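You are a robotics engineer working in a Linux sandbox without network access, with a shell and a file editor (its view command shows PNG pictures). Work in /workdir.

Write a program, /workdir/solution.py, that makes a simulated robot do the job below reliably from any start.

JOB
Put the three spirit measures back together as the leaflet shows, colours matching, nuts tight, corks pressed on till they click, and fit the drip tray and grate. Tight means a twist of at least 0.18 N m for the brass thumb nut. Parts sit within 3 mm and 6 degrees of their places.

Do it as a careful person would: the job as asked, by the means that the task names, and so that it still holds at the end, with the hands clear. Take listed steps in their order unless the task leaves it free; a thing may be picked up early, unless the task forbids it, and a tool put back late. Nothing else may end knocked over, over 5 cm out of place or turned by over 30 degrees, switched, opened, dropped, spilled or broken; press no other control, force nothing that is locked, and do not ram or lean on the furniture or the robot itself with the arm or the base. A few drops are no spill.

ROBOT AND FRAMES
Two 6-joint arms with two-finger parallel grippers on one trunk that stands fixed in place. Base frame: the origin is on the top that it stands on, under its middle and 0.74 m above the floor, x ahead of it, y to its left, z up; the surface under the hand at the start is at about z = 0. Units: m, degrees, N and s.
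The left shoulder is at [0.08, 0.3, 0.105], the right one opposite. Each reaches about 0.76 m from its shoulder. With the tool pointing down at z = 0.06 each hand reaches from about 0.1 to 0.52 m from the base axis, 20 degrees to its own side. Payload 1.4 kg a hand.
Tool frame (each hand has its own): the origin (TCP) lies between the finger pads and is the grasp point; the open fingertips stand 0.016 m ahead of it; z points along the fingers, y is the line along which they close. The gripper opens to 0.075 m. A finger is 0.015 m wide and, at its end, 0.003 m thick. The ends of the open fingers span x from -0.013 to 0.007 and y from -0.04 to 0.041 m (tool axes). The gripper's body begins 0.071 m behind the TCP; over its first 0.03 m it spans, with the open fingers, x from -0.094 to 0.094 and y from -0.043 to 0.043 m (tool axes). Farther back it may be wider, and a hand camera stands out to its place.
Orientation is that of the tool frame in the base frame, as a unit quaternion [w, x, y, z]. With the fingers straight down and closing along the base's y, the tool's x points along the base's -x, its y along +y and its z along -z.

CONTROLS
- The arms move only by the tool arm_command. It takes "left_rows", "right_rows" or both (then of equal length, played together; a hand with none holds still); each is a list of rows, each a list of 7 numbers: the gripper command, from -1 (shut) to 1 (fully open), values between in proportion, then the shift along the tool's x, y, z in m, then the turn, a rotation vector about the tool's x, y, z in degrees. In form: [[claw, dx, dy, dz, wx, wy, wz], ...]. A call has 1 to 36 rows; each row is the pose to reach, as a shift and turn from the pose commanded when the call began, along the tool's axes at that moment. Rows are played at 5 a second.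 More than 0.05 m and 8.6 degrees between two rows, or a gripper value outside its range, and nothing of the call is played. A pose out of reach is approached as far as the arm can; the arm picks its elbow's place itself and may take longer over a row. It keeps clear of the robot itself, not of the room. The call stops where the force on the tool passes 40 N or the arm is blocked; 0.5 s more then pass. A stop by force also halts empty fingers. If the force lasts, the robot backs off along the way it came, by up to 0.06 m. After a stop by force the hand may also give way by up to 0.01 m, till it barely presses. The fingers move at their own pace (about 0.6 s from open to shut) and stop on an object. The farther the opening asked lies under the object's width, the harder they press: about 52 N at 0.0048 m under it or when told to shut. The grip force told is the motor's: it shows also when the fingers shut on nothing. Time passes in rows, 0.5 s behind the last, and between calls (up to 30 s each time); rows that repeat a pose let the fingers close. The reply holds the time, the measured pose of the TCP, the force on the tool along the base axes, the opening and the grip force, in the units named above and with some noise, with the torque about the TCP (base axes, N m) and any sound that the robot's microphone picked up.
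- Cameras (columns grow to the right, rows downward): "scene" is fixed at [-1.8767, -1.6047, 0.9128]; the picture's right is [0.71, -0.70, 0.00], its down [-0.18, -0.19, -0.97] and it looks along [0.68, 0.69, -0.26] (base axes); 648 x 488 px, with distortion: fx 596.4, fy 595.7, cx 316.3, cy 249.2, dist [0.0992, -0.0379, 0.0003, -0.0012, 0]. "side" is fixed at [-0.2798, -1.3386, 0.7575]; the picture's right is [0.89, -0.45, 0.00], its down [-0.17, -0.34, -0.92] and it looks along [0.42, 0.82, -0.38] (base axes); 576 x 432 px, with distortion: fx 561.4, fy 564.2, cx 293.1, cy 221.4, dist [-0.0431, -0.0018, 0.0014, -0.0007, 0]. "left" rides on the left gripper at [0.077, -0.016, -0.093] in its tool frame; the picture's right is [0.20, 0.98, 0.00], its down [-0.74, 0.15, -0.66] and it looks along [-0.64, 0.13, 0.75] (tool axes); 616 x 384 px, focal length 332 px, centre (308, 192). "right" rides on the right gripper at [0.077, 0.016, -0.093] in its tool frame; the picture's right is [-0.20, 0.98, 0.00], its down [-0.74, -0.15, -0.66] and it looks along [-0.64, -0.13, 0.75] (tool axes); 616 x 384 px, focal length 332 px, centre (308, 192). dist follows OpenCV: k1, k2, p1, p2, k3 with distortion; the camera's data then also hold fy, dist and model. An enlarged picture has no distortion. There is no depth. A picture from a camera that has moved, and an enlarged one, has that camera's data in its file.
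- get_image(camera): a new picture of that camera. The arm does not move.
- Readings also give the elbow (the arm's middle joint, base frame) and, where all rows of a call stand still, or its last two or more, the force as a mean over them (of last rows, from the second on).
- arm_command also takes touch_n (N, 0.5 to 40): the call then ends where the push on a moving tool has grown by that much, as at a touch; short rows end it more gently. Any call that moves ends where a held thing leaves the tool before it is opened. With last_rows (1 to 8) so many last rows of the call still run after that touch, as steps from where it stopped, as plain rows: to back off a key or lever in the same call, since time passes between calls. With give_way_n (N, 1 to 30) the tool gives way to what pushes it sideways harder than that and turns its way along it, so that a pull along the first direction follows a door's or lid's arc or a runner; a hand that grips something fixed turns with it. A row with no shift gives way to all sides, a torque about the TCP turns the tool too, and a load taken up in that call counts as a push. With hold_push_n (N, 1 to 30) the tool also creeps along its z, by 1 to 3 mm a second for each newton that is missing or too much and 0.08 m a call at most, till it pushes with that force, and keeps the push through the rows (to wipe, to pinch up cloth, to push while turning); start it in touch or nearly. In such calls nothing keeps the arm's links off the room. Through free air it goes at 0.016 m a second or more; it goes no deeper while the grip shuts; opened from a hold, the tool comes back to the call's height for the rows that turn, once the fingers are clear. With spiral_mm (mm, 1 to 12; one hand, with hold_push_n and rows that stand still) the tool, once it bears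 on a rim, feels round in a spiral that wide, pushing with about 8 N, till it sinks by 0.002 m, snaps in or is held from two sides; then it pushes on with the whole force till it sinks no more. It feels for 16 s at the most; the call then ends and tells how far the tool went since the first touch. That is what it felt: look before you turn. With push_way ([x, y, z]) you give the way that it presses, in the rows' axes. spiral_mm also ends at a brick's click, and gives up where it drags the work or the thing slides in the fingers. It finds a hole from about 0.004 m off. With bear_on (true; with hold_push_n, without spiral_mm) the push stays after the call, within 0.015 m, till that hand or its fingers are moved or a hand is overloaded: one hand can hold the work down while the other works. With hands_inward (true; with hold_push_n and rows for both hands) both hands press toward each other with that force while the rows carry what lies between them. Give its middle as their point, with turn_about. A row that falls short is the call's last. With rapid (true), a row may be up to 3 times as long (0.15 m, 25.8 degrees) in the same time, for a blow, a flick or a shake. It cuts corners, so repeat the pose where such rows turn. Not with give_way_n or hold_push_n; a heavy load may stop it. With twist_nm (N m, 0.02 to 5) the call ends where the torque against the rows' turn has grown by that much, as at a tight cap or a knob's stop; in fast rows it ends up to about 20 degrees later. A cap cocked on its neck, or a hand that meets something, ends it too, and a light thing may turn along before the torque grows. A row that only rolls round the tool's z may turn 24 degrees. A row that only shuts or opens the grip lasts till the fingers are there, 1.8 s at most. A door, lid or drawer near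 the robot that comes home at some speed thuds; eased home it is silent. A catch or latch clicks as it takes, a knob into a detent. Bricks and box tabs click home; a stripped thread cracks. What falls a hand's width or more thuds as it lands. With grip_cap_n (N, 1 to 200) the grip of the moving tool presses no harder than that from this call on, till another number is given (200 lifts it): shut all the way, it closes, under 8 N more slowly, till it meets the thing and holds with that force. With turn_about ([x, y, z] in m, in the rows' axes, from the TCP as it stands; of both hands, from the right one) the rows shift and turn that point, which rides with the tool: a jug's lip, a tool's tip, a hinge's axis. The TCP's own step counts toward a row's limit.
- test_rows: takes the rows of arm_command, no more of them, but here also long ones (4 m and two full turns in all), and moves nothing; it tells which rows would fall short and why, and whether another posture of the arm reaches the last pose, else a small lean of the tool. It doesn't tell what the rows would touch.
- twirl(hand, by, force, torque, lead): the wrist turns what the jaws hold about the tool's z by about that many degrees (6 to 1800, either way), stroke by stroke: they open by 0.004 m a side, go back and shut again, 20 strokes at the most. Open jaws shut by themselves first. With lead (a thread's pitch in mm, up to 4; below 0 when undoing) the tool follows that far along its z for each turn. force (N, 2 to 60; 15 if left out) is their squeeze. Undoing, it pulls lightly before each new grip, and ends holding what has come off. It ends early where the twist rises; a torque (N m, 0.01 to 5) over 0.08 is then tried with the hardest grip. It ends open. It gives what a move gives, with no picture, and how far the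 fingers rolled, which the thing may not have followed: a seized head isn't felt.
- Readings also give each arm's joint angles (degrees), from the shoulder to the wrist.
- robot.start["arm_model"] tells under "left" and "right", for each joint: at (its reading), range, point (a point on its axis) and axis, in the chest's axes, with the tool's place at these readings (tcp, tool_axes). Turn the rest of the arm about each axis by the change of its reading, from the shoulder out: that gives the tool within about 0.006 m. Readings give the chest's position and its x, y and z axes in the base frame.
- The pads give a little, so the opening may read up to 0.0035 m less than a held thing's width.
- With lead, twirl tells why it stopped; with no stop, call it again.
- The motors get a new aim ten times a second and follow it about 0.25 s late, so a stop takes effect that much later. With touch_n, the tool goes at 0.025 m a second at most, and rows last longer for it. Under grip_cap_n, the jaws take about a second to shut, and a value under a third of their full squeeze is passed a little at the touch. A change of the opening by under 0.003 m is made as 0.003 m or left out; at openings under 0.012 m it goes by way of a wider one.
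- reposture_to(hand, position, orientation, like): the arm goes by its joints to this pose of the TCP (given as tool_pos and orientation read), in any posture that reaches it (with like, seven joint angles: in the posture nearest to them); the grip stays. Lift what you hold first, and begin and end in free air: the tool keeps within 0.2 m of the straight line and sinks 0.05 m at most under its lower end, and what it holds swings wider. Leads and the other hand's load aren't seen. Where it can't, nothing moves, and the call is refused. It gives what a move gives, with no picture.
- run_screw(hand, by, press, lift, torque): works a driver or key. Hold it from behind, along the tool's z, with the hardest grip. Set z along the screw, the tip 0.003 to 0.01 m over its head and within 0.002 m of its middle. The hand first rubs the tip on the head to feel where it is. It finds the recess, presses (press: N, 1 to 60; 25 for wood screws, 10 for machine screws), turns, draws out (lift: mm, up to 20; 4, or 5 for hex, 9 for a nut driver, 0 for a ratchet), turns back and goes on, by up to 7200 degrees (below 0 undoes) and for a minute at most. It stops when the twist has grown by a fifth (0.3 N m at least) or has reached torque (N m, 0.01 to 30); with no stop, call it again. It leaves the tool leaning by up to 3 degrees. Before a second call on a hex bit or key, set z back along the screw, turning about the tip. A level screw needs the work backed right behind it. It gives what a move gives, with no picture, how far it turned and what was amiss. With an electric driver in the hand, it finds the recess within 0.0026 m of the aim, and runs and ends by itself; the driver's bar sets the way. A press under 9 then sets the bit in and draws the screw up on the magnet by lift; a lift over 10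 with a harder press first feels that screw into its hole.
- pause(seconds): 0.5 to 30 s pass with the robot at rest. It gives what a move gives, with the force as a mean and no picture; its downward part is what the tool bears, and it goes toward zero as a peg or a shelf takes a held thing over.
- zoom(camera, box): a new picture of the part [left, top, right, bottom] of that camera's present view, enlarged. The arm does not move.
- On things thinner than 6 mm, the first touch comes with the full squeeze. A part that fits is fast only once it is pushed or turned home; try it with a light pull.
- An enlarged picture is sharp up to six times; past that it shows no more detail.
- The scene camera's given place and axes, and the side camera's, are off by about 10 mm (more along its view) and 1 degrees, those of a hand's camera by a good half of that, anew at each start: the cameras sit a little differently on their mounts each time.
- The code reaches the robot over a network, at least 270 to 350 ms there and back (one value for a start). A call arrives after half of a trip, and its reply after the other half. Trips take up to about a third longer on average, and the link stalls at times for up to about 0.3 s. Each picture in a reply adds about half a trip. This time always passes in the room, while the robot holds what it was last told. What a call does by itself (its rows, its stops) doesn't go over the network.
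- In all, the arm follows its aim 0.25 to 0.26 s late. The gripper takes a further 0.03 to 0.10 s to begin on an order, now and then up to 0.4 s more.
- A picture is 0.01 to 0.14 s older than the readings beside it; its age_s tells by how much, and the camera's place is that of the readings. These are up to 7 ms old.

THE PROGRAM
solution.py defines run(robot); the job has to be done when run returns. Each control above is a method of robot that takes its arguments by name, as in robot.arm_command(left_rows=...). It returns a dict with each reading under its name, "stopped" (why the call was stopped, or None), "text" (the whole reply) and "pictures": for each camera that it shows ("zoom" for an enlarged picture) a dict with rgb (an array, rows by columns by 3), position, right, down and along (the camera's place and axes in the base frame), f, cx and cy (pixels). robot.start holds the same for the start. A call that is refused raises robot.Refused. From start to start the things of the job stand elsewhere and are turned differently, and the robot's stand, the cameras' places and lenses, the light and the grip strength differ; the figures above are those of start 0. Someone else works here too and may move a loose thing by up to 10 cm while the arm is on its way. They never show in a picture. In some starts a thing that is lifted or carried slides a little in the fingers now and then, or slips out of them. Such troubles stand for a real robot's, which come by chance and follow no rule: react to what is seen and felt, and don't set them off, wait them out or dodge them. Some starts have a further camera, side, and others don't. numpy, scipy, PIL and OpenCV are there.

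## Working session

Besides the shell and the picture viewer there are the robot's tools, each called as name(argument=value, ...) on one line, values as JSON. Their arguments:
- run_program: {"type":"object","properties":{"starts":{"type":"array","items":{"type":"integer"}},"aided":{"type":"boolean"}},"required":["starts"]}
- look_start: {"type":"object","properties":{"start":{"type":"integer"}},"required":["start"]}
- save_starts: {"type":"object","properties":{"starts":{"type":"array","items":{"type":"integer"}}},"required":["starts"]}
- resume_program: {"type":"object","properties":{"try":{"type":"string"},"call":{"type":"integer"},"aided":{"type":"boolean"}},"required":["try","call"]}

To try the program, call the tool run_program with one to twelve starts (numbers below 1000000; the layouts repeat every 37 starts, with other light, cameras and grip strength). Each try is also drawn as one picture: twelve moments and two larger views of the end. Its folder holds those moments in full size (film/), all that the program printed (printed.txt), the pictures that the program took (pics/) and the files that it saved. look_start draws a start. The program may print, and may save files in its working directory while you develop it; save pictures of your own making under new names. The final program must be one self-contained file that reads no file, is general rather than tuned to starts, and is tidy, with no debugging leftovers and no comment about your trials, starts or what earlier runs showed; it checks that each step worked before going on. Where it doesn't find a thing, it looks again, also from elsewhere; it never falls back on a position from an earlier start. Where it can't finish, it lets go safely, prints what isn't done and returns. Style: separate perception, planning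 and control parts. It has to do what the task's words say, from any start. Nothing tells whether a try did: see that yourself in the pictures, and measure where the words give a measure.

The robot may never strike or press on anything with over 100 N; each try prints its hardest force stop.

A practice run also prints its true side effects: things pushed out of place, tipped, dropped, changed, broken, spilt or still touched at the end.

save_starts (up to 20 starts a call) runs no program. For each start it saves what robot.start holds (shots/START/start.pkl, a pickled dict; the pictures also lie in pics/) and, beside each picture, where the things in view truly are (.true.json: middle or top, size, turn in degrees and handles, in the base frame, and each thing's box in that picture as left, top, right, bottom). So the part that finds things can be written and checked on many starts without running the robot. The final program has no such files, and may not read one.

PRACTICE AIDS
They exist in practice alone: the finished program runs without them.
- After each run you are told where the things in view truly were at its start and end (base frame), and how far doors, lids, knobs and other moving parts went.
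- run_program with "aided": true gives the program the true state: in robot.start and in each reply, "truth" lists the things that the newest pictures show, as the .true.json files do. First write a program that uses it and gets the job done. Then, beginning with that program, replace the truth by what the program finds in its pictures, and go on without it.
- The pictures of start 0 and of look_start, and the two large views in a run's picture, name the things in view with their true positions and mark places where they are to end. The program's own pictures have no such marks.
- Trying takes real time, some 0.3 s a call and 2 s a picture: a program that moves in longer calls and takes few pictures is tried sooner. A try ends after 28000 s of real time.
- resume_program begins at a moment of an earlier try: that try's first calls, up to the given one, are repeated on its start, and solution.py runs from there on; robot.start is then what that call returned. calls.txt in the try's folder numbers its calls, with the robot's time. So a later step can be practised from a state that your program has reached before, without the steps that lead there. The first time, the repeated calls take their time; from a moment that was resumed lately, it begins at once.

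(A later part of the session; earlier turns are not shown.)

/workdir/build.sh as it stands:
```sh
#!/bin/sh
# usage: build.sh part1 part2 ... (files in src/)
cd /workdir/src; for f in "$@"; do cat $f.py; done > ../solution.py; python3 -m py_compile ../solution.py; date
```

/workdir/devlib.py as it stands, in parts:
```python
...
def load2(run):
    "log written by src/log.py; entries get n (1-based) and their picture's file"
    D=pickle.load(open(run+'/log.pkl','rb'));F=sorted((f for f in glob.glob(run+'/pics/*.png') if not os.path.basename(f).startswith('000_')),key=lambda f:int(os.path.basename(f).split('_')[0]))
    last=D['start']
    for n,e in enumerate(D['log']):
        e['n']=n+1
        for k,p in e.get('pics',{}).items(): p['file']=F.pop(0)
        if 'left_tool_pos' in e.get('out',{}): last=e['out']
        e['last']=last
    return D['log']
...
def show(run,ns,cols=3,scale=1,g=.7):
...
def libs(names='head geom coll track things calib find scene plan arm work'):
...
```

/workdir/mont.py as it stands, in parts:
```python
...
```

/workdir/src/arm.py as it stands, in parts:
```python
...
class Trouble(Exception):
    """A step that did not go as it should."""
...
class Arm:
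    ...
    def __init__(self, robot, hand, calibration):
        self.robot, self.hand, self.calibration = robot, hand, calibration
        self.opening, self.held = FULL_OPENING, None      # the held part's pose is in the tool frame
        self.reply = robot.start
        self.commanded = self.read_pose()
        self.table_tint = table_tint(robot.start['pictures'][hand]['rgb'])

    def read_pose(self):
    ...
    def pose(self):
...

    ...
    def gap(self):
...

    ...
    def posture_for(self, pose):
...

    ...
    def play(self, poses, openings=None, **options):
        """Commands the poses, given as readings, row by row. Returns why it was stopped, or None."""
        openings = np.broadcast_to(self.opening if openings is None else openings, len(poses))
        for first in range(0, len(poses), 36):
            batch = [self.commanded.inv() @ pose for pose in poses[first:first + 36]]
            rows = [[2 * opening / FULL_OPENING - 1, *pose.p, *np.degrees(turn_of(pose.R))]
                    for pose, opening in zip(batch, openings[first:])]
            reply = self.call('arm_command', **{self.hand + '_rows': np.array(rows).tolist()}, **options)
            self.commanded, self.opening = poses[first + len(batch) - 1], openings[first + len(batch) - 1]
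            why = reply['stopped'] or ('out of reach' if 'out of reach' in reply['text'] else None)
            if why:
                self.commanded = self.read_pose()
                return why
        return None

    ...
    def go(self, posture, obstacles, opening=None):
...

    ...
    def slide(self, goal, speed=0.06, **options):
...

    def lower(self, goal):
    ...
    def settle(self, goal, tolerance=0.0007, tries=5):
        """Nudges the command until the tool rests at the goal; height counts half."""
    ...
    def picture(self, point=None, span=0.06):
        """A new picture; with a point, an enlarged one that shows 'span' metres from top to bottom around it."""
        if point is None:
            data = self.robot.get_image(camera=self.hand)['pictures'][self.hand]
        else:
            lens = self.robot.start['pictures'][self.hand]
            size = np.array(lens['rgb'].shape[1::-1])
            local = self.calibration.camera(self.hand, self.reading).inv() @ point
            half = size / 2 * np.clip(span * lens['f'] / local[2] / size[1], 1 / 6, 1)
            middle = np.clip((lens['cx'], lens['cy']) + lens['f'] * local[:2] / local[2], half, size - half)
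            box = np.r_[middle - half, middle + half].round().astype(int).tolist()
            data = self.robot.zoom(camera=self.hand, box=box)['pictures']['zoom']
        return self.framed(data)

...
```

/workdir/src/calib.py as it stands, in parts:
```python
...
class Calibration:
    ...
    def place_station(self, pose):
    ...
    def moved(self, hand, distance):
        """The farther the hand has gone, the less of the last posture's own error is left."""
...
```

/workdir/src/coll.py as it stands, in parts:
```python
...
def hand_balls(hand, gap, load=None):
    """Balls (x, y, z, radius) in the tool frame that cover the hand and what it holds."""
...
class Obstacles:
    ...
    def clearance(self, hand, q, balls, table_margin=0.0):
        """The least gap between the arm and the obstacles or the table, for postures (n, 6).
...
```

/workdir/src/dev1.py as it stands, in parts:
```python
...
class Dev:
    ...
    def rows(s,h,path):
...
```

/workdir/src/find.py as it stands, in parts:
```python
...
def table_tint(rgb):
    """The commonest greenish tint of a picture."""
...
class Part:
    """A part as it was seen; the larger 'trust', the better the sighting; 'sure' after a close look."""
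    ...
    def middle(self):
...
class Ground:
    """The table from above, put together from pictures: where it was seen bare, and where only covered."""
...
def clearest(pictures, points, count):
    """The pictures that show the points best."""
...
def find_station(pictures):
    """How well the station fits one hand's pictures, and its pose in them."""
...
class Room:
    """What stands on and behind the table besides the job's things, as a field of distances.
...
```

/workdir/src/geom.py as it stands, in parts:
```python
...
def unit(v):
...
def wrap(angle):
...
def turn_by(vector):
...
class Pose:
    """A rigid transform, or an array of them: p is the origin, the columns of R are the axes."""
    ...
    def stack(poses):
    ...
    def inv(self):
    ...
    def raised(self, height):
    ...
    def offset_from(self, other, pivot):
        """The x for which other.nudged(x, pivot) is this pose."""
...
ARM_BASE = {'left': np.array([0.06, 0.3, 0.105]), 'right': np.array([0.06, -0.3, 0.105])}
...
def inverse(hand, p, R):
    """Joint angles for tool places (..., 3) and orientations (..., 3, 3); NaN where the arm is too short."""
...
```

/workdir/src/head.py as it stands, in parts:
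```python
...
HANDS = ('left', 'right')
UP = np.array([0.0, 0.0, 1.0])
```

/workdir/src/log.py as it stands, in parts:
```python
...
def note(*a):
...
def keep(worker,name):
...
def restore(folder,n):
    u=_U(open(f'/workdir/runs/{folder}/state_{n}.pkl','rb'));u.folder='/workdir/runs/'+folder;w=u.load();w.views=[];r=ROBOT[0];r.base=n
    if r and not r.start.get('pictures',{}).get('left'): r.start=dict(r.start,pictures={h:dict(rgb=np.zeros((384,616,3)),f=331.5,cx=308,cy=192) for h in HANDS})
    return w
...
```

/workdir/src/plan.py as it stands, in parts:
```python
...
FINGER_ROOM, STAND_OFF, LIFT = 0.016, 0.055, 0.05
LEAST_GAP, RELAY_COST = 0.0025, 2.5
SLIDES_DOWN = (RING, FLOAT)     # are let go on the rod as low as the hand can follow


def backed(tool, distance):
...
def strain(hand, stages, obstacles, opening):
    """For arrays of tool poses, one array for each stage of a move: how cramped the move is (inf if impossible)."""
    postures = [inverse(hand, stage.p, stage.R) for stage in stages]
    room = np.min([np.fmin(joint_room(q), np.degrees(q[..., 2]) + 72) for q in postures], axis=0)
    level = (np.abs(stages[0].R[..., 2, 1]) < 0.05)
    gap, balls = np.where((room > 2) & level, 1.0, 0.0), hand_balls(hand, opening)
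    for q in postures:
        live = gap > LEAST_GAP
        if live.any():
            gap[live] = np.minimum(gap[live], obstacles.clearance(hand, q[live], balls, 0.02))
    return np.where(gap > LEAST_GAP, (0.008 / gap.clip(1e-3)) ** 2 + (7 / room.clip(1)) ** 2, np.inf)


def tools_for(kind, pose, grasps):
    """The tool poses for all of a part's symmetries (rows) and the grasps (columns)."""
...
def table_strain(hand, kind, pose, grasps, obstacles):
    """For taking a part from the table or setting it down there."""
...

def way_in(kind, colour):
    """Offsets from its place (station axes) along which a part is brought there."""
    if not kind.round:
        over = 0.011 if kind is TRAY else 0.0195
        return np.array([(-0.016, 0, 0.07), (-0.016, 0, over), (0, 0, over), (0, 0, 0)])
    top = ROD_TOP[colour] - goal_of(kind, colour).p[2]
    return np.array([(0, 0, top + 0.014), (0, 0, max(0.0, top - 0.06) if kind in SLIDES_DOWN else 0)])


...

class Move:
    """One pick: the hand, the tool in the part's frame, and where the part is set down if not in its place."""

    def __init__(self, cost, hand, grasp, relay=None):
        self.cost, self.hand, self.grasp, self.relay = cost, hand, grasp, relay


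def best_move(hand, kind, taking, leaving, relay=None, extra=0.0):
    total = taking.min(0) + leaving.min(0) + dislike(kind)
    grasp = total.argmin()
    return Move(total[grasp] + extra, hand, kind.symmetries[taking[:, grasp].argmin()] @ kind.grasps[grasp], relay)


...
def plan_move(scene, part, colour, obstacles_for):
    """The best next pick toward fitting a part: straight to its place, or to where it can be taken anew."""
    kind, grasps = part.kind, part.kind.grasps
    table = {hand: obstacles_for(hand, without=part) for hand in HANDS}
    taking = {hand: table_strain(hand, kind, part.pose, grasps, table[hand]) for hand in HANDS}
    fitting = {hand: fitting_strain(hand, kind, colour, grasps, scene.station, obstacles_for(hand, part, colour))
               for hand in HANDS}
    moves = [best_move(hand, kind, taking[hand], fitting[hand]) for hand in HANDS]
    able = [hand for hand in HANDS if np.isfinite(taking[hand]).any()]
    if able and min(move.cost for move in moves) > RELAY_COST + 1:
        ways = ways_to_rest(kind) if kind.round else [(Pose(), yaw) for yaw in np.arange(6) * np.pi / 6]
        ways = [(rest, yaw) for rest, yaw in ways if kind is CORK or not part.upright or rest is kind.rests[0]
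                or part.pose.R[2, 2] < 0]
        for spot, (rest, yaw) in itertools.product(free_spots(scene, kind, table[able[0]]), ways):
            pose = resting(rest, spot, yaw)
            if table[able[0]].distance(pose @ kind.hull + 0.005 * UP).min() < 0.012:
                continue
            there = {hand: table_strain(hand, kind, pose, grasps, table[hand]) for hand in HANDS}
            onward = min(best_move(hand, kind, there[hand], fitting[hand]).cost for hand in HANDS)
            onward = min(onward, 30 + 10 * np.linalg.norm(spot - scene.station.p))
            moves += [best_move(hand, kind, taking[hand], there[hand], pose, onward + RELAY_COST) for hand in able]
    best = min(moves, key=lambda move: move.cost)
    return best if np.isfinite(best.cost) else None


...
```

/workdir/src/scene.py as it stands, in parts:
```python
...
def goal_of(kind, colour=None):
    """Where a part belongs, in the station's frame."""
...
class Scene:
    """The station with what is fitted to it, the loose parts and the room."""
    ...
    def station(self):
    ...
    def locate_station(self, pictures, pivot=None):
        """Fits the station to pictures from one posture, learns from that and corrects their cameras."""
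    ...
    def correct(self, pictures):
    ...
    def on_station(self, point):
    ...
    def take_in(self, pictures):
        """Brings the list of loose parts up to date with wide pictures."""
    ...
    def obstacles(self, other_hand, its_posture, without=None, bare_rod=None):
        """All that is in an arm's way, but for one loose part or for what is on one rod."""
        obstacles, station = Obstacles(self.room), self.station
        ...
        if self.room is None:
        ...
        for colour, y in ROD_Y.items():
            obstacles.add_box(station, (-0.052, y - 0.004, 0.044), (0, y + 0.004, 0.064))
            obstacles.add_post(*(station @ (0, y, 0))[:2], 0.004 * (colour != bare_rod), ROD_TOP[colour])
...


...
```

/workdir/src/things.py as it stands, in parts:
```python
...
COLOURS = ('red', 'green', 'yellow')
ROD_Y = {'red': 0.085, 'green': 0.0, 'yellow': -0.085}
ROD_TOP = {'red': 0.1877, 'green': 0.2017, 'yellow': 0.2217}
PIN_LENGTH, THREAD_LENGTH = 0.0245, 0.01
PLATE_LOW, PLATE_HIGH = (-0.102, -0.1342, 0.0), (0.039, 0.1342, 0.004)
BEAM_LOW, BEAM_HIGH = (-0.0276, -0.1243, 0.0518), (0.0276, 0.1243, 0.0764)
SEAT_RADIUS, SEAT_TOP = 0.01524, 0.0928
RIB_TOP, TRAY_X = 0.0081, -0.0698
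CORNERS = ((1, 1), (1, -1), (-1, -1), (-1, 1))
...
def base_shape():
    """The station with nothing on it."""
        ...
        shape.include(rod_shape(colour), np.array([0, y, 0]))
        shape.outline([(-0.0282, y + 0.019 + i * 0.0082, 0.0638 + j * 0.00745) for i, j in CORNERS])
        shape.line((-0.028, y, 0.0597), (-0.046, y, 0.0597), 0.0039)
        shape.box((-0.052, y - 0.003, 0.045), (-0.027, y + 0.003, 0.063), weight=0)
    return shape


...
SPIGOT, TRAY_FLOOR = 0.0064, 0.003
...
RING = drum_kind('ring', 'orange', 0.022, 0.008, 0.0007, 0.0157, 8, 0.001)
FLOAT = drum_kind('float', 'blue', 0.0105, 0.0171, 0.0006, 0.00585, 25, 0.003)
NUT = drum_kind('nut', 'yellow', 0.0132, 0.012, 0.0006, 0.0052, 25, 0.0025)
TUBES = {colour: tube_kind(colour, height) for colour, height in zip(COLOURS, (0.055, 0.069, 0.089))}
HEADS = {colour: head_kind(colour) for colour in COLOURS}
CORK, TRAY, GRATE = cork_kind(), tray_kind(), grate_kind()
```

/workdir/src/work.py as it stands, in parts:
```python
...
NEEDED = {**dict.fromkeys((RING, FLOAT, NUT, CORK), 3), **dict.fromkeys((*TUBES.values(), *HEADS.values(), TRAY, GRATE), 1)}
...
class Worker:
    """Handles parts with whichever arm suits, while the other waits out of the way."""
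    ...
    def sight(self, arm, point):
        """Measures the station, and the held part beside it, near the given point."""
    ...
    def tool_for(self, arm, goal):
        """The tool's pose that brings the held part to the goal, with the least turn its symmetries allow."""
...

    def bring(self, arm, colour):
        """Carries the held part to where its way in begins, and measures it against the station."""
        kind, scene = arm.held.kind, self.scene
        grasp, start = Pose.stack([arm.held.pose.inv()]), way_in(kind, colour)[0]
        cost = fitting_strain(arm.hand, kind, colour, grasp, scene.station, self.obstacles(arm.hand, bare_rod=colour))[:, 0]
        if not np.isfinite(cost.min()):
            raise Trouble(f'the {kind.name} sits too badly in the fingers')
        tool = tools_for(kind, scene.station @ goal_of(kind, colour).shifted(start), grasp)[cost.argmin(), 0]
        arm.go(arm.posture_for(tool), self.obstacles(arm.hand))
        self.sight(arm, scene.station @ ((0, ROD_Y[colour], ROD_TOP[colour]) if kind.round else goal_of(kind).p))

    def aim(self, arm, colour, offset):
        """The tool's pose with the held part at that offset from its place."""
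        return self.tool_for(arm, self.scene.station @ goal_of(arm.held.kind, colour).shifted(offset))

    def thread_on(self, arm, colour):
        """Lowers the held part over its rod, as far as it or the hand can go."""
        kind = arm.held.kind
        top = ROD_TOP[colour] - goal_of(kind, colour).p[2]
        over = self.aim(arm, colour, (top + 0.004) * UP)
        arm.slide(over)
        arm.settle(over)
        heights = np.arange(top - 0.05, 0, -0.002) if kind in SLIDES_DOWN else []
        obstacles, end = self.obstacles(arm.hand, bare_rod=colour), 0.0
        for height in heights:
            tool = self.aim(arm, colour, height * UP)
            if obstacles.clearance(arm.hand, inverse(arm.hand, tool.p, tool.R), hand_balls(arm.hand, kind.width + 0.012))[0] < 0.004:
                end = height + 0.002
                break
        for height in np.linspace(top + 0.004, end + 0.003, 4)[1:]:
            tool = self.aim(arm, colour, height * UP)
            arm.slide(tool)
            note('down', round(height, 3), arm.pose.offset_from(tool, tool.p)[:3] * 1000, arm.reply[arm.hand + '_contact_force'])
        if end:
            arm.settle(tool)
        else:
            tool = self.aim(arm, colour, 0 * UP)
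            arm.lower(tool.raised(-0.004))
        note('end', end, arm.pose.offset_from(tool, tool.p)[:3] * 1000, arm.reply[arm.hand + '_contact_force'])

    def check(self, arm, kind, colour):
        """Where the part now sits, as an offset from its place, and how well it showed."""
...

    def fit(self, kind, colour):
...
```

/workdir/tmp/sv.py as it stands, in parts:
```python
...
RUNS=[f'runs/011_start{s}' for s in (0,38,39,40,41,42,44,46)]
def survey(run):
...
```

```bash
cd /workdir; python3 - <<'EOF'
import re
def sub(f,a,b,n=1):
    s=open(f).read(); assert a in s,(f,a); open(f,'w').write(s.replace(a,b) if n==0 else s.replace(a,b,n))
t='src/things.py'
sub(t,"{'red': 0.1877, 'green': 0.2017, 'yellow': 0.2217}","{'red': 0.1893, 'green': 0.2033, 'yellow': 0.2233}")
sub(t,"(0.039, 0.1342, 0.004)","(0.039, 0.1342, 0.0056)")
sub(t,"(-0.0276, -0.1243, 0.0518), (0.0276, 0.1243, 0.0764)","(-0.0276, -0.1243, 0.0534), (0.0276, 0.1243, 0.078)")
sub(t,"0.01524, 0.0928","0.01524, 0.0944")
sub(t,"0.0081, -0.0698","0.0097, -0.0698")
sub(t,"0.0895","0.0911",0)
sub(t,"0.0638 + j","0.0654 + j")
sub(t,"0.0597","0.0613",0)
sub(t,"y - 0.003, 0.045), (-0.027, y + 0.003, 0.063)","y - 0.003, 0.0466), (-0.027, y + 0.003, 0.0646)")
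sub('src/scene.py',"y - 0.004, 0.044), (0, y + 0.004, 0.064)","y - 0.004, 0.046), (0, y + 0.004, 0.066)")
p='src/plan.py'
s=open(p).read()
a=s.index('def way_in');b=s.index('class Move')
s=s[:a]+'''def way_in(hand, kind, colour, station):
    """The poses through which a part is brought to its place. A ring goes over its rod aslant."""
    goal = station @ goal_of(kind, colour)
    if not kind.round:
        over = 0.011 if kind is TRAY else 0.0195
        return [goal @ Pose(offset) for offset in ((-0.016, 0, 0.07), (-0.016, 0, over), (0, 0, over), (0, 0, 0))]
    top = ROD_TOP[colour] - goal.p[2]
    if kind is RING:
        aslant = turn_by(0.42 * unit(np.cross(goal.p - ARM_BASE[hand], UP)))
        return [Pose(goal.p + (top + 0.02) * UP, aslant @ goal.R), goal.raised(top - 0.05), goal]
    return [goal.raised(top + 0.014), goal.raised(max(0.0, top - 0.06) if kind is FLOAT else 0.0)]


def fitting_strain(hand, kind, colour, grasps, station, obstacles):
    """For bringing a part to its place and leaving it there."""
    stages = [tools_for(kind, pose, grasps) for pose in way_in(hand, kind, colour, station)[::-1]]
    return strain(hand, stages + [backed(stages[0], 0.04)], obstacles, kind.width + (0.01 if kind.round else 0.006))


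def lean_of(grasps):
    return np.arctan2(-grasps.R[..., 2, 0], -grasps.R[..., 2, 2])


def dislike(kind):
    """For each grasp, how far its lean is from the one that serves that kind best."""
    best = np.radians({RING: -25, CORK: 75, TRAY: 0, GRATE: 0}.get(kind, 25))
    return 0.6 * (1 - np.exp(-(wrap(lean_of(kind.grasps) - best) / 0.4) ** 2))


'''+s[b:]
s=s.replace("SLIDES_DOWN = (RING, FLOAT)     # are let go on the rod as low as the hand can follow\n","")
s=s.replace("    taking = {hand: table_strain(hand, kind, part.pose, grasps, table[hand]) for hand in HANDS}","    lying = part.pose if scene.on_station(part.middle) else part.pose.raised(-(part.pose @ kind.hull)[:, 2].min())\n    taking = {hand: table_strain(hand, kind, lying, grasps, table[hand]) for hand in HANDS}")
open(p,'w').write(s)
EOF
cat > tmp/mk.py <<'EOF'
from sv import *
import time
Ss={}
for run in RUNS:
    cal,P=survey(run);S=Scene();S.calibration=cal
    F={h:find_station([p for p in P if p.hand==h]) for h in HANDS};h0=max(F,key=lambda h:F[h][0]);cal.place_station(F[h0][1])
    for h in sorted(HANDS,key=lambda h:h!=h0):
        for p in clearest([p for p in P if p.hand==h],cal.station@base_shape().rows[::20,:3],2):
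            cal.moved(h,.1);S.correct([p]);S.locate_station([p])
    S.correct(P);S.take_in(P);R=Room(P,cal.station,S.loose);g=R.ground
    Ss[run]=dict(station=cal.state[:3].copy(),loose=[(p.kind.name,p.pose.p,p.pose.R,p.trust) for p in S.loose],field=R.field,height=R.height,ground={k:v for k,v in g.__dict__.items() if k!='frame'},frame=(g.frame.p,g.frame.R))
pickle.dump(Ss,open('tmp/scenes.pkl','wb'))
EOF
cat > tmp/sc.py <<'EOF'
import sys;sys.path.insert(0,'/workdir');sys.path.insert(0,'/workdir/tmp')
from devlib import *
globals().update(libs(os.environ.get('LIBS','head geom coll track things calib find scene plan arm work')))
KN={k.name:k for k in NEEDED}
def scenes():
    for run,d in pickle.load(open('/workdir/tmp/scenes.pkl','rb')).items():
        S=Scene();S.calibration.state[:3]=d['station'];S.loose=[Part(KN[n],Pose(p,R),t) for n,p,R,t in d['loose'] if t>.23]
        R=S.room=Room.__new__(Room);R.field=d['field'];R.height=d['height'];R.ground=Ground.__new__(Ground);R.ground.__dict__.update(d['ground']);R.ground.frame=Pose(*d['frame'])
        W=Worker.__new__(Worker);W.scene=S
        yield run[-7:],S,W
EOF
cat > tmp/a.py <<'EOF'
from sc import *
import time
only=sys.argv[1:]
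for run,S,W in scenes():
    out=[];t0=time.time()
    for kind,c in [(k,c) for k in (RING,FLOAT,TUBES,HEADS,NUT,CORK) for c in COLOURS]+[(TRAY,None),(GRATE,None)]:
        kind=kind[c] if isinstance(kind,dict) else kind
        ps=sorted([p for p in S.loose if p.kind is kind],key=lambda p:np.linalg.norm(p.middle-S.station.p))
        if ps:
            if not only or kind.name.split()[-1] in only:
                m=plan_move(S,ps[0],c,W.obstacles)
                out.append(kind.name.split()[-1]+(':NONE%s'%ps[0].middle[:2].round(2) if m is None else ':%s%.1f/%d%s'%(m.hand[0],m.cost,round(np.degrees(lean_of(m.grasp))),'R' if m.relay else '')))
            S.loose.remove(ps[0])
        S.fitted.append((kind,c))
    print(run,S.calibration.state[:3].round(2),'%.0fs'%(time.time()-t0),' '.join(out))
EOF
time python3 tmp/mk.py; python3 tmp/a.py ring
```

```text
_start0 [ 0.34 -0.15  0.  ] 5s ring:r5.3/40 ring:r9.9/-30 ring:l12.5/-25R
start38 [ 0.35 -0.15 -0.01] 6s ring:l5.3/40 ring:r8.8/-35 ring:r9.6/-30
start39 [ 0.36 -0.14  0.02] 5s ring:r5.3/40 ring:r9.0/-35 ring:l12.7/-25R
start40 [ 0.36 -0.14  0.8 ] 4s ring:l5.5/40 ring:r10.0/-30 ring:l12.7/-20R
start41 [ 0.35  0.14 -0.  ] 2s ring:l8.4/-25R
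start42 [0.35 0.15 0.01] 4s ring:l5.4/40 ring:l8.8/-35 ring:l9.6/-30
start44 [0.29 0.1  0.  ] 5s ring:r5.3/40 ring:l9.1/-35 ring:l9.8/-30
start46 [ 0.35  0.14 -0.02] 7s ring:l5.4/40 ring:l9.2/-35 ring:l9.6/-30
real	2m1.644s
user	1m59.423s
sys	0m1.341s
```

```bash
cd /workdir; sed -i 's/goal.raised(top - 0.05), goal\]/goal.raised(top - 0.05), goal.raised(0.005)]/' src/plan.py; cat > tmp/b.py <<'EOF'
from sc import *
for run,S,W in list(scenes())[:8:3]:
  for c in COLOURS:
    for h in HANDS:
        cost=fitting_strain(h,RING,c,RING.grasps,S.station,W.obstacles(h,None,c))
        print(run,c,h,' '.join('%d:%.1f(%d)'%(round(np.degrees(l)),x.min(),np.isfinite(x).sum()) for l,x in zip(lean_of(RING.grasps),cost.T) if np.isfinite(x.min()) and abs(l)<.9))
EOF
python3 tmp/b.py;python3 tmp/a.py ring
```

```text
_start0 red left -50:1.2(3) -45:1.2(3) -40:1.2(4) -35:1.3(4) -30:1.4(4) -25:1.6(3) -20:2.6(3) -15:3.8(1) 40:1.9(14) 45:0.8(13) 50:0.7(12)
_start0 red right -50:1.1(2) -45:1.1(3) -40:1.2(4) -35:1.2(4) -30:1.3(4) -25:1.4(4) -20:1.5(3) -15:1.7(3) -10:2.1(3) 40:1.9(8) 45:0.8(8) 50:0.8(8)
_start0 green left -45:4.9(1) -40:3.3(1) -35:2.8(1) 50:0.9(5)
_start0 green right -50:1.1(2) -45:1.1(3) -40:1.1(3) -35:1.2(3) -30:1.3(3) -25:1.4(3) -20:1.5(2) -15:1.8(2) -10:2.3(2) 50:0.9(9)
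_start0 yellow left 50:1.6(1)
_start0 yellow right -50:1.2(4) -45:3.0(5) -30:1.8(4) -25:1.7(4) -20:7.5(3) -15:4.3(3) 50:1.4(13)
start40 red left -50:1.1(5) -45:1.1(5) -40:1.2(6) -35:1.2(6) -30:1.4(5) -25:1.6(4) -20:2.3(4) -15:6.4(3) 40:1.9(14) 45:0.8(14) 50:0.7(14)
start40 red right -50:1.1(3) -45:1.1(4) -40:1.2(4) -35:1.2(4) -30:1.3(5) -25:1.4(4) -20:1.5(4) -15:1.7(4) -10:6.4(2) 40:1.9(13) 45:0.8(13) 50:0.8(13)
start40 green left -45:2.1(2) -40:2.5(2) -35:3.1(1) 50:0.9(3)
start40 green right -45:1.6(1) -40:1.4(2) -35:1.2(2) -30:1.3(1) -25:1.6(1) -10:9.2(1) 50:0.9(9)
start40 yellow left 
start40 yellow right -50:1.1(2) -45:3.0(2) -30:1.8(3) -25:1.6(2) -20:7.9(1) -15:6.2(1) 50:1.4(9)
start44 red left -50:1.1(6) -45:1.1(7) -40:1.1(8) -35:1.2(8) -30:1.2(8) -25:1.4(8) -20:1.5(8) -15:1.7(7) -10:2.0(6) 40:1.9(15) 45:0.8(15) 50:0.8(14)
start44 red right -45:5.0(1) -40:10.0(1) 40:1.9(3) 45:0.8(4) 50:0.7(4)
start44 green left -50:1.1(3) -45:1.1(3) -40:1.2(3) -35:1.2(4) -30:1.3(4) -25:1.4(4) -20:1.6(4) -15:1.9(4) -10:2.4(2) 50:0.9(8)
start44 green right -50:1.4(2) -45:1.6(2) -40:1.5(2) -35:1.5(2) -30:1.6(1) -25:1.8(1) -20:4.1(1) 50:0.9(6)
start44 yellow left -50:1.1(3) -45:3.0(3) -30:1.9(3) -25:1.7(3) -20:8.0(1) -15:6.7(1) 50:1.4(7)
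start44 yellow right -50:1.1(5) -45:3.0(5) -30:2.0(4) -25:1.8(4) -20:7.8(4) -15:5.9(1) 50:1.4(14)
_start0 [ 0.34 -0.15  0.  ] 2s ring:r1.6/-30 ring:r1.8/-20 ring:l4.8/-25R
start38 [ 0.35 -0.15 -0.01] 1s ring:r1.7/-25 ring:r1.5/-30 ring:r1.8/-25
start39 [ 0.36 -0.14  0.02] 2s ring:r1.7/-25 ring:r1.6/-30 ring:l4.7/-25R
start40 [ 0.36 -0.14  0.8 ] 2s ring:r2.0/-25 ring:r2.1/-30 ring:l4.9/-20R
start41 [ 0.35  0.14 -0.  ] 0s ring:l1.6/-30
start42 [0.35 0.15 0.01] 1s ring:l1.6/-25 ring:l1.5/-30 ring:l1.8/-25
start44 [0.29 0.1  0.  ] 1s ring:l2.0/-20 ring:l1.7/-30 ring:l2.1/-25
start46 [ 0.35  0.14 -0.02] 1s ring:l1.6/-25 ring:l2.1/-35 ring:l1.8/-25
```

```bash
cd /workdir; python3 - <<'EOF'
def sub(f,a,b,n=1):
    s=open(f).read(); assert a in s,(f,a); open(f,'w').write(s.replace(a,b) if n==0 else s.replace(a,b,n))
p='src/plan.py'
sub(p,"LEAST_GAP, RELAY_COST = 0.0025, 2.5","MOST_STRAIN, RELAY_COST = 12, 2.5")
sub(p,"np.where((room > 2) & level","np.where((room > 0) & level")
sub(p,"live = gap > LEAST_GAP","live = gap > 0")
sub(p,"np.where(gap > LEAST_GAP, (0.008 / gap.clip(1e-3)) ** 2 + (7 / room.clip(1)) ** 2, np.inf)","np.where(gap > 0, (0.008 / gap.clip(1e-4)) ** 2 + (7 / room.clip(0.1)) ** 2, np.inf)")
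sub(p,"    total = taking.min(0) + leaving.min(0) + dislike(kind)\n","    total = sum(np.where(cost < MOST_STRAIN, cost, np.inf).min(0) for cost in (taking, leaving)) + dislike(kind)\n")
sub(p,"if np.isfinite(taking[hand]).any()]","if taking[hand].min() < MOST_STRAIN]")
sub(p,"level = (np.abs(stages[0].R[..., 2, 1]) < 0.05)","level = np.abs(stages[0].R[..., 2, 1]) < 0.1")
w='src/work.py'
s=open(w).read()
a=s.index('    def bring');b=s.index('    def check')
s=s[:a]+'''    def bring(self, arm, colour):
        """Carries the held part to where its way in begins, and measures it against the station."""
        kind, scene = arm.held.kind, self.scene
        grasp, start = Pose.stack([arm.held.pose.inv()]), way_in(arm.hand, kind, colour, scene.station)[0]
        cost = fitting_strain(arm.hand, kind, colour, grasp, scene.station, self.obstacles(arm.hand, bare_rod=colour))[:, 0]
        if not np.isfinite(cost.min()):
            raise Trouble(f'the {kind.name} sits too badly in the fingers')
        note('bring', round(cost.min(), 1))
        arm.go(arm.posture_for(tools_for(kind, start, grasp)[cost.argmin(), 0]), self.obstacles(arm.hand))
        self.sight(arm, scene.station @ ((0, ROD_Y[colour], ROD_TOP[colour]) if kind.round else goal_of(kind).p))

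    def aim(self, arm, colour, height):
        """The tool's pose with the held part that high over its place."""
        return self.tool_for(arm, self.scene.station @ goal_of(arm.held.kind, colour).raised(height))

    def hover(self, arm, colour, height, tolerance=0.0007):
        tool = self.aim(arm, colour, height)
        arm.slide(tool)
        note('hover', round(height, 3), arm.pose.offset_from(tool, tool.p)[:3] * 1000, arm.reply[arm.hand + '_contact_force'])
        arm.settle(tool, tolerance)

    def lowest_hold(self, arm, colour):
        """How far over its place the held part is when the hand can follow it no farther down the rod."""
        kind = arm.held.kind
        heights = np.arange(0, ROD_TOP[colour] - goal_of(kind, colour).p[2], 0.002)
        tools = Pose.stack([self.aim(arm, colour, height) for height in heights])
        gaps = self.obstacles(arm.hand, bare_rod=colour).clearance(
            arm.hand, inverse(arm.hand, tools.p, tools.R), hand_balls(arm.hand, kind.width + 0.012))
        return heights[np.flatnonzero(np.r_[True, gaps[:-5] < 0.008])[-1]]

    def thread_on(self, arm, colour):
        """Lowers the held part over its rod, as far as it or the hand can go."""
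        kind, goal = arm.held.kind, goal_of(arm.held.kind, colour)
        top = ROD_TOP[colour] - goal.p[2]
        if kind is RING:
            self.hover(arm, colour, top - 0.05, 0.003)
        else:
            self.hover(arm, colour, top + 0.004, 0.003 if kind in TUBES.values() else 0.0007)
        if kind is FLOAT:
            self.hover(arm, colour, max(0.003, self.lowest_hold(arm, colour)))
            return
        if kind is RING or kind in TUBES.values():
            height = SEAT_TOP - goal.p[2] + (0.008 if kind is RING else FLOAT.height + 0.006)
            self.hover(arm, colour, height, 0.002)
            self.sight(arm, self.scene.station @ (0, ROD_Y[colour], SEAT_TOP))
            self.hover(arm, colour, SEAT_TOP - goal.p[2] + 0.003)
        else:
            self.hover(arm, colour, SPIGOT + 0.004)
        tool = self.aim(arm, colour, 0)
        arm.lower(tool.raised(0.001 if kind is RING else -0.004))
        note('end', arm.pose.offset_from(tool, tool.p)[:3] * 1000, arm.reply[arm.hand + '_contact_force'])

'''+s[b:]
open(w,'w').write(s)
EOF
cat > src/e5.py <<'EOF'


def run(robot):
    import traceback
    w = restore('012_start0', 56)
    try:
        for kinds in (RING, FLOAT, TUBES, HEADS):
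            for colour in COLOURS:
                kind = kinds[colour] if isinstance(kinds, dict) else kinds
                w.fit(kind, colour); keep(w, kind.name + ' ' + colour)
    except Trouble:
        traceback.print_exc()
EOF
./build.sh head geom coll track things calib find scene plan arm work e5 log; head -70 runs/012_start0/calls.txt | tail -20 | cut -c1-150
```

```text
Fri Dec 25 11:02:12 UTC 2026
51 108.5 s arm_command
52 108.8 s get_image
53 111.8 s arm_command
54 112.1 s get_image
55 115.7 s arm_command
56 116.1 s get_image
57 120.1 s arm_command
58 123.0 s arm_command
59 123.4 s get_image
60 124.9 s zoom
61 126.7 s arm_command
62 131.6 s arm_command
63 132.0 s zoom
64 133.9 s arm_command
65 135.5 s arm_command
66 136.6 s arm_command
67 137.7 s arm_command
68 138.8 s arm_command
69 140.0 s arm_command
70 141.0 s arm_command
```

```bash
cd /workdir; python3 - <<'EOF'
def sub(f,a,b,n=1):
    s=open(f).read(); assert a in s,(f,a); open(f,'w').write(s.replace(a,b) if n==0 else s.replace(a,b,n))
sub('src/arm.py',"        self.table_tint = table_tint(robot.start['pictures'][hand]['rgb'])\n","        self.lens = robot.start['pictures'][hand]\n        self.table_tint = table_tint(self.lens['rgb'])\n")
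sub('src/arm.py',"            lens = self.robot.start['pictures'][self.hand]\n","            lens = self.lens\n")
s=open('src/log.py').read()
a=s.index("    if r and not r.start");b=s.index("    return w")
s=s[:a]+"""    for h,a in w.arms.items():
        if not hasattr(a,'lens'):
            import json;a.lens=dict(json.load(open(f'{u.folder}/pics/000_{h}.json')),rgb=np.zeros((384,616,3),np.uint8))
"""+s[b:]
open('src/log.py','w').write(s)
EOF
./build.sh head geom coll track things calib find scene plan arm work e5 log; ls runs/012_start0 runs/012_start0/pics | head -30
```

```text
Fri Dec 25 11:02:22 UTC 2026
runs/012_start0:
calls.txt
film
film.png
log.pkl
pics
printed.txt
room.pkl
solution.py
state_116.pkl
state_146.pkl
state_56.pkl
state_90.pkl

runs/012_start0/pics:
000_left.json
000_left.png
000_right.json
000_right.png
000_scene.json
000_scene.png
000_side.json
000_side.png
010_zoom.json
010_zoom.png
014_left.json
014_left.png
016_left.json
016_left.png
019_left.json
```

resume_program(try="012_start0", call=56, aided=true)

```text
start 0: the program ran to its end; ended at 711 s after 343 calls; force stops 0; side effects: bank tube is still touched; picture: runs/013_start0/film.png
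truly, at the start (base frame, m): orange seal ring middle [0.464, -0.259, 0.004], turned 13.0 degrees; blue float middle [0.318, 0.267, 0.009], turned 101.0 degrees; red-banded sight tube middle [0.137, -0.072, 0.028], turned 174.0 degrees; red measure head middle [0.365, -0.374, 0.01], turned -139.0 degrees; orange seal ring middle [0.479, -0.179, 0.004], turned 2.0 degrees; blue float middle [0.245, 0.231, 0.009], turned 172.0 degrees; green-banded sight tube middle [0.517, -0.114, 0.035], turned 93.0 degrees; green measure head middle [0.166, -0.251, 0.01], turned -82.0 degrees; orange seal ring middle [0.247, 0.303, 0.004], turned 6.0 degrees; blue float middle [0.435, 0.158, 0.009], turned 101.0 degrees; yellow-banded sight tube middle [0.312, 0.049, 0.045], turned 178.0 degrees; yellow measure head middle [0.18, -0.139, 0.01], turned -108.0 degrees; black drip tray middle [0.569, 0.113, 0.009], turned 59.0 degrees; steel drip grate middle [0.473, -0.464, 0.013], turned -106.0 degrees; brass thumb nut middle [0.159, -0.384, 0.006], turned -69.0 degrees; bottle cork middle [0.365, 0.036, 0.012], turned 90.0 degrees
truly, at the end (base frame, m): orange seal ring middle [0.345, -0.15, 0.082], turned -97.0 degrees; blue float middle [0.346, -0.235, 0.103], turned 40.0 degrees; red-banded sight tube middle [0.345, -0.065, 0.114], turned -125.0 degrees; red measure head middle [0.365, -0.374, 0.01], turned -139.0 degrees; orange seal ring middle [0.345, -0.065, 0.082], turned -107.0 degrees; blue float middle [0.345, -0.15, 0.103], turned 129.0 degrees; green-banded sight tube middle [0.346, -0.15, 0.121], turned 44.0 degrees; green measure head middle [0.166, -0.251, 0.01], turned -82.0 degrees; orange seal ring middle [0.345, -0.235, 0.082], turned 64.0 degrees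; blue float middle [0.346, -0.065, 0.103], turned 121.0 degrees; yellow-banded sight tube middle [0.344, -0.231, 0.281], turned 177.0 degrees; yellow measure head middle [0.18, -0.139, 0.01], turned -108.0 degrees; black drip tray middle [0.569, 0.113, 0.009], turned 59.0 degrees; steel drip grate middle [0.473, -0.464, 0.013], turned -106.0 degrees; brass thumb nut middle [0.159, -0.384, 0.006], turned -69.0 degrees; bottle cork middle [0.365, 0.036, 0.012], turned 90.0 degrees
] [-0.5, -1.0, -0.4]
 330 hover 0.032 [-0.166 -0.42  -0.544] [1.3, 1.5, 1.1]
 331 held green tube [-0.295 -0.041  0.759] [-0.001  0.857 -0.002] 0.76 295 gap 0.038
 332 station right doubt [1.8 1.8 2.1] shift [ 1.1 -1.9  0.  -0.4  0.3 -0.4] 0.67 2620
 333 hover 0.011 [-0.2 -0.6  1.1] [2.1, 1.5, 2.0]
 336 end [ 1.6  1.9 -0.1] [0.7, -1.0, 4.4]
 339 station right doubt [1.7 1.7 2.1] shift [ 1.3  0.2  0.7  0.  -0.1 -0. ] 0.69 1679
 339 check green tube green [1.9 0.9 0.2] [ 0.115 -0.616 -0.   ] 0.75
== state green tube green call 339
 344 inspect yellow tube -> yellow tube [0.303 0.057 0.045] [0. 0. 1.] 0.18
 347 inspect yellow tube -> yellow tube [0.305 0.049 0.039] [0. 0. 1.] 0.42
 350 inspect yellow tube -> green tube [0.021 0.521 0.024] [ 0.003 -1.     0.   ] 0.11
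 353 inspect green tube -> red tube [0.489 0.048 0.026] [0.517 0.856 0.   ] 0.22
 356 inspect yellow tube -> yellow tube [0.297 0.053 0.048] [0. 0. 1.] 0.31
 359 inspect green tube -> red tube [0.568 0.196 0.028] [-0.871  0.491  0.   ] 0.18
 362 inspect green tube -> red tube [ 0.154 -0.247  0.026] [0. 0. 1.] 0.23
 367 inspect red tube -> red tube [0.082 0.378 0.031] [0. 0. 1.] 0.14
 370 inspect red tube -> yellow tube [ 0.274 -0.406  0.029] [-0.857  0.515  0.   ] 0.1
 374 inspect green tube -> green tube [0.517 0.52  0.014] [1.    0.004 0.   ] 0.2
 379 inspect green tube -> yellow tube [0.306 0.05  0.036] [0. 0. 1.] 0.69
 379 move yellow tube right cost 0.65 lean 45.0 None
 383 take yellow tube right [ 3.4 -4.2  7.3] 0.72
 394 gripped 0.0375 17.5 [-0.3 -0.5 -2.4]
 396 held yellow tube [ 0.035 -0.451 -0.955] [ 0.13  -0.479 -0.712] 0.74 306 gap 0.0375
 396 bring 0.3
 398 held yellow tube [ 0.352  0.129 -0.696] [ 0.056 -0.592 -0.144] 0.82 307 gap 0.0375
 399 station right doubt [2.  1.9 2.2] shift [ 0.  0.  0. -0.  0.  0.] 0.0 0
Traceback (most recent call last):
  File "solution.py", line 1936, in run
    w.fit(kind, colour); keep(w, kind.name + ' ' + colour)
    ~~~~~^^^^^^^^^^^^^^
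  File "solution.py", line 1922, in fit
    self.bring(arm, colour)
    ~~~~~~~~~~^^^^^^^^^^^^^
  File "solution.py", line 1862, in bring
    self.sight(arm, scene.station @ ((0, ROD_Y[colour], ROD_TOP[colour]) if kind.round else goal_of(kind).p))
    ~~~~~~~~~~^^^^^^^^^^^^^^^^^^^^^^^^^^^^^^^^^^^^^^^^^^^^^^^^^^^^^^^^^^^^^^^^^^^^^^^^^^^^^^^^^^^^^^^^^^^^^^^
  File "solution.py", line 1788, in sight
    raise Trouble('the station does not show beside the hand')
<run_path>.Trouble: the station does not show beside the hand
```

```bash
cd /workdir; grep -v "^ *[0-9]* held\|station" runs/013_start0/printed.txt | head -110 | cut -c1-130
```

```text
  60 inspect ring -> ring [ 0.47  -0.178 -0.007] [0. 0. 1.] 0.68
  60 move ring right cost 1.67 lean -25.0 None
  63 take ring right [-1.7 -2.4 -0.9] 0.77
  71 gripped 0.0435 8.5 [-1.1  0.9  0.6]
  73 bring 1.0
  78 hover 0.061 [-0.9 -2.4 -0.1] [-1.2, -2.7, -1.1]
  79 hover 0.024 [ 0.4  0.1 -1.1] [0.9, 0.7, 0.8]
  82 hover 0.019 [-0.  -0.4 -1.2] [1.1, 0.5, 1.3]
  88 end [-0.875  0.733  0.83 ] [-0.3, -0.7, 1.8]
  91 check ring red [-0.687  0.03   0.981] [0.9 3.1 0. ] 0.76
== state ring red call 91
  95 inspect ring -> ring [ 0.456 -0.261  0.   ] [0. 0. 1.] 0.7
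  95 move ring right cost 1.83 lean -20.0 None
  98 take ring right [-1.8 -2.6 -0.4] 0.78
 106 gripped 0.0428 20.1 [1.8 0.4 0.8]
 108 bring 1.1
 112 hover 0.075 [-0.6 -1.7  0.3] [-2.6, -1.9, -2.2]
 113 hover 0.024 [ 0.2  0.3 -1.7] [-0.8, -0.9, 0.3]
 116 hover 0.019 [ 0.1  0.6 -1.2] [-1.0, 0.3, 0.1]
 118 end [-0.222 -0.822 -0.617] [-0.6, 1.0, 1.5]
 121 check ring green [ 0.011 -0.361  0.955] [ 1.2 -0.4 -0.1] 0.68
== state ring green call 121
 125 inspect ring -> ring [0.236 0.307 0.   ] [0. 0. 1.] 0.76
 125 move ring left cost 4.82 lean -25.0 [0.2  0.06 0.  ]
 128 take ring left [-3.3 -0.8 -0.6] 0.84
 135 gripped 0.0421 10.9 [ 1.6 -3.3  0.7]
 141 set down [2.6 0.6 0.2]
 147 inspect ring -> ring [0.205 0.061 0.006] [0. 0. 1.] 0.75
 147 move ring right cost 1.86 lean -25.0 None
 151 take ring right [-1.   2.1 -3. ] 0.78
 159 gripped 0.0421 10.1 [ 1.9 -1.7  0.2]
 161 bring 1.9
 165 hover 0.095 [ 0.1 -1.3 -1. ] [-2.1, -1.3, -2.7]
 166 hover 0.024 [-0.676  0.434 -0.62 ] [0.1, 0.2, 1.2]
 169 hover 0.019 [-0.5 -1.  -1.6] [-1.8, 0.9, 0.6]
 174 end [-0.44   0.658  0.007] [0.2, 0.1, 1.3]
 177 check ring yellow [-0.6  0.4  1.1] [-1.1  3.7  0.4] 0.69
== state ring yellow call 177
 181 inspect float -> float [0.424 0.159 0.004] [0. 0. 1.] 0.81
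 181 move float left cost 0.71 lean 35.0 None
 184 take float left [ 0.1 -2.6  2. ] 0.83
 190 gripped 0.02 23.9 [ 3.   0.8 -0.2]
 192 bring 0.7
 196 hover 0.099 [-2.2 -0.6 -1. ] [1.1, 0.2, 1.3]
 202 hover 0.003 [-3.1  1.6 -0.9] [-0.6, 0.2, 2.4]
 210 check float red [ 1.1 -0.4 -0.5] [-0.151 -0.281 -0.   ] 0.74
== state float red call 210
 214 inspect float -> float [0.238 0.234 0.006] [0. 0. 1.] 0.78
 214 move float right cost 0.71 lean 35.0 None
 218 take float right [ 1.1 -1.9  0.8] 0.83
 226 gripped 0.0196 25.0 [-0.6  1.1 -1.5]
 228 bring 0.5
 232 hover 0.113 [-0.1 -1.3 -0. ] [2.3, 1.9, 1.5]
 237 hover 0.014 [ 1.1 -0.8  4.3] [-1.6, 0.7, 2.0]
 241 check float green [ 0.36   0.116 -0.293] [-0.171  0.389 -0.   ] 0.68
== state float green call 241
 245 inspect float -> float [0.306 0.27  0.004] [0. 0. 1.] 0.84
 245 move float right cost 0.97 lean 40.0 None
 249 take float right [ 5.8 -2.2  0.8] 0.84
 253 gripped 0.0193 23.8 [0.313 0.311 0.316]
 255 bring 0.5
 259 hover 0.133 [-0.5 -1.3 -0.3] [1.8, 0.5, 2.3]
 264 hover 0.026 [-0.4 -0.4  1.3] [-0.3, 0.5, 1.2]
 272 check float yellow [ 0.934  0.126 -0.263] [-0.069  0.252 -0.   ] 0.67
== state float yellow call 272
 276 inspect red tube -> red tube [ 0.129 -0.069  0.028] [0. 0. 1.] 0.68
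 276 move red tube left cost 0.47 lean 40.0 None
 280 take red tube left [-5.  -6.7 -0.2] 0.75
 288 gripped 0.0373 19.9 [ 0.   1.9 -1.4]
 290 bring 0.3
 294 hover 0.107 [ 1.9  1.2 -0.7] [0.7, -1.2, 2.0]
 295 hover 0.032 [-1.3  1.3 -2.4] [2.3, -2.1, 1.3]
 299 hover 0.011 [-0.7 -0.1  1.3] [0.8, 0.0, -1.0]
 305 end [ 2.4 -0.5 -0.5] [-0.6, -0.7, 2.8]
 308 check red tube red [ 1.9 -2.1 -0.3] [-0.93  -0.823 -0.   ] 0.76
== state red tube red call 308
 312 inspect green tube -> green tube [ 0.51  -0.114  0.029] [0. 0. 1.] 0.68
 312 move green tube right cost 0.49 lean 40.0 None
 315 take green tube right [-0.3  2.7  1.6] 0.71
 323 gripped 0.038 19.5 [-0.7 -1.1 -2.9]
 325 bring 0.2
 329 hover 0.121 [-2.5 -0.4 -2.3] [-0.5, -1.0, -0.4]
 330 hover 0.032 [-0.166 -0.42  -0.544] [1.3, 1.5, 1.1]
 333 hover 0.011 [-0.2 -0.6  1.1] [2.1, 1.5, 2.0]
 336 end [ 1.6  1.9 -0.1] [0.7, -1.0, 4.4]
 339 check green tube green [1.9 0.9 0.2] [ 0.115 -0.616 -0.   ] 0.75
== state green tube green call 339
 344 inspect yellow tube -> yellow tube [0.303 0.057 0.045] [0. 0. 1.] 0.18
 347 inspect yellow tube -> yellow tube [0.305 0.049 0.039] [0. 0. 1.] 0.42
 350 inspect yellow tube -> green tube [0.021 0.521 0.024] [ 0.003 -1.     0.   ] 0.11
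 353 inspect green tube -> red tube [0.489 0.048 0.026] [0.517 0.856 0.   ] 0.22
 356 inspect yellow tube -> yellow tube [0.297 0.053 0.048] [0. 0. 1.] 0.31
 359 inspect green tube -> red tube [0.568 0.196 0.028] [-0.871  0.491  0.   ] 0.18
 362 inspect green tube -> red tube [ 0.154 -0.247  0.026] [0. 0. 1.] 0.23
 367 inspect red tube -> red tube [0.082 0.378 0.031] [0. 0. 1.] 0.14
 370 inspect red tube -> yellow tube [ 0.274 -0.406  0.029] [-0.857  0.515  0.   ] 0.1
 374 inspect green tube -> green tube [0.517 0.52  0.014] [1.    0.004 0.   ] 0.2
 379 inspect green tube -> yellow tube [0.306 0.05  0.036] [0. 0. 1.] 0.69
 379 move yellow tube right cost 0.65 lean 45.0 None
 383 take yellow tube right [ 3.4 -4.2  7.3] 0.72
 394 gripped 0.0375 17.5 [-0.3 -0.5 -2.4]
 396 bring 0.3
Traceback (most recent call last):
  File "solution.py", line 1936, in run
    w.fit(kind, colour); keep(w, kind.name + ' ' + colour)
    ~~~~~^^^^^^^^^^^^^^
  File "solution.py", line 1922, in fit
    self.bring(arm, colour)
    ~~~~~~~~~~^^^^^^^^^^^^^
  File "solution.py", line 1862, in bring
```

```bash
cd /workdir; python3 -c "
from devlib import *
show('runs/013_start0',[n-56 for n in (343,344,346,347,355,356,378,379,383,396,398,399)],3,.7)"
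```

```text
(no output)
```

View /workdir/tmp/m.png

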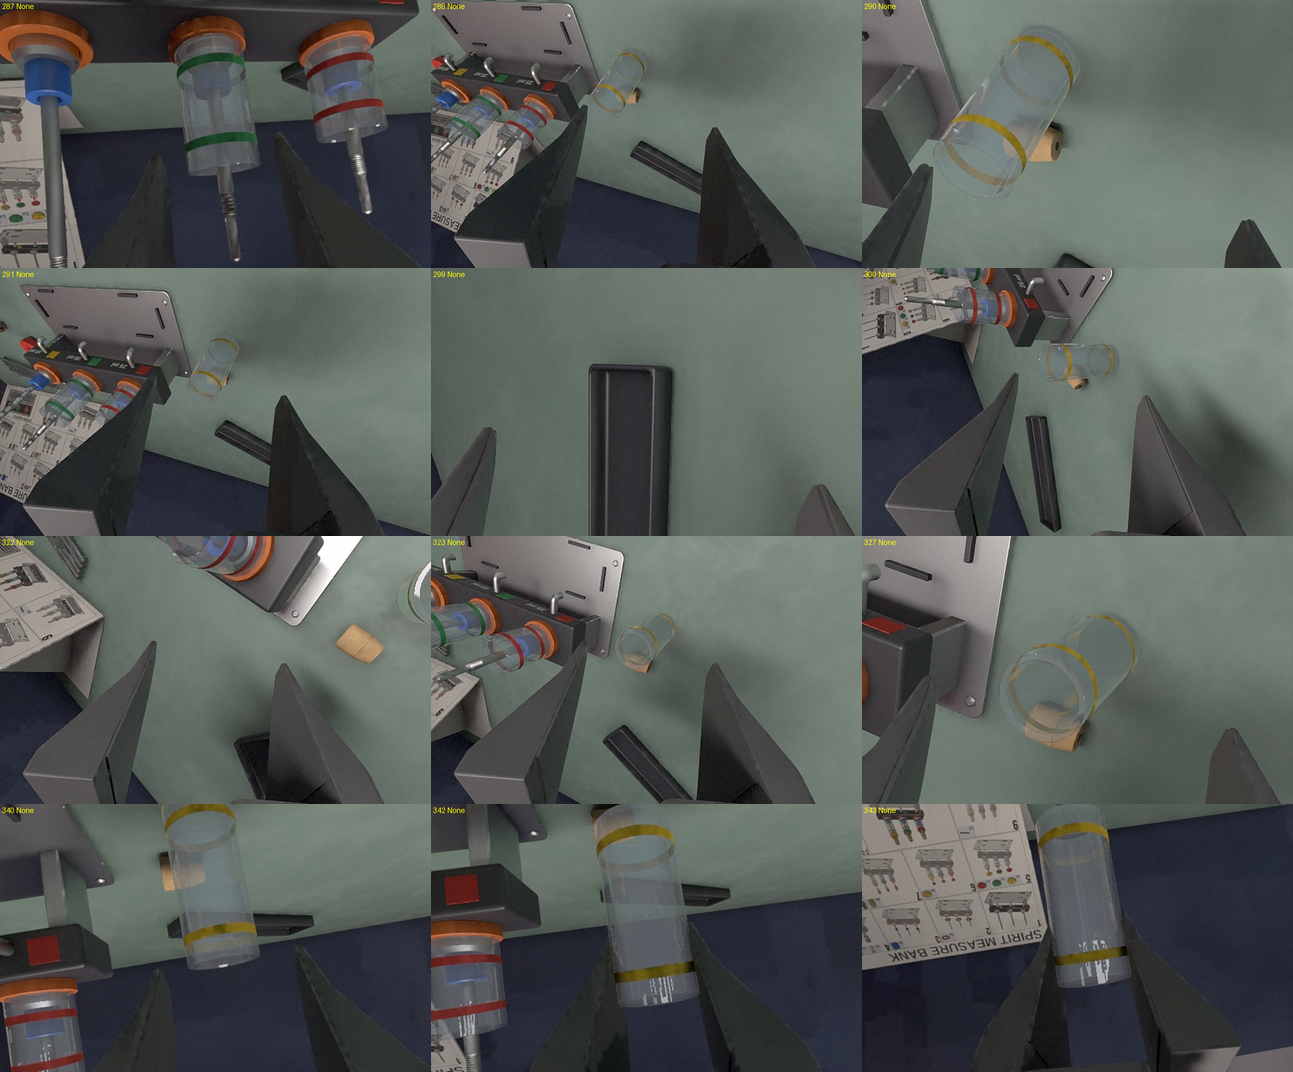

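```bash
cd /workdir; ls runs/013_start0/pics | head -16; ls runs/013_start0; cat runs/013_start0/pics/059_right.json; echo; head -3 runs/013_start0/calls.txt
```

```text
073_left.json
073_left.png
077_right.json
077_right.png
078_zoom.json
078_zoom.png
081_zoom.json
081_zoom.png
093_zoom.json
093_zoom.png
097_zoom.json
097_zoom.png
098_right.json
098_right.png
101_zoom.json
101_zoom.png
calls.txt
film
film.png
log.pkl
pics
printed.txt
room.pkl
solution.py
state_121.pkl
state_177.pkl
state_210.pkl
state_241.pkl
state_272.pkl
state_308.pkl
state_339.pkl
state_91.pkl

1 2.4 s arm_command
2 3.5 s reposture_to
3 5.8 s arm_commandcat: runs/013_start0/pics/059_right.json: No such file or directory
```

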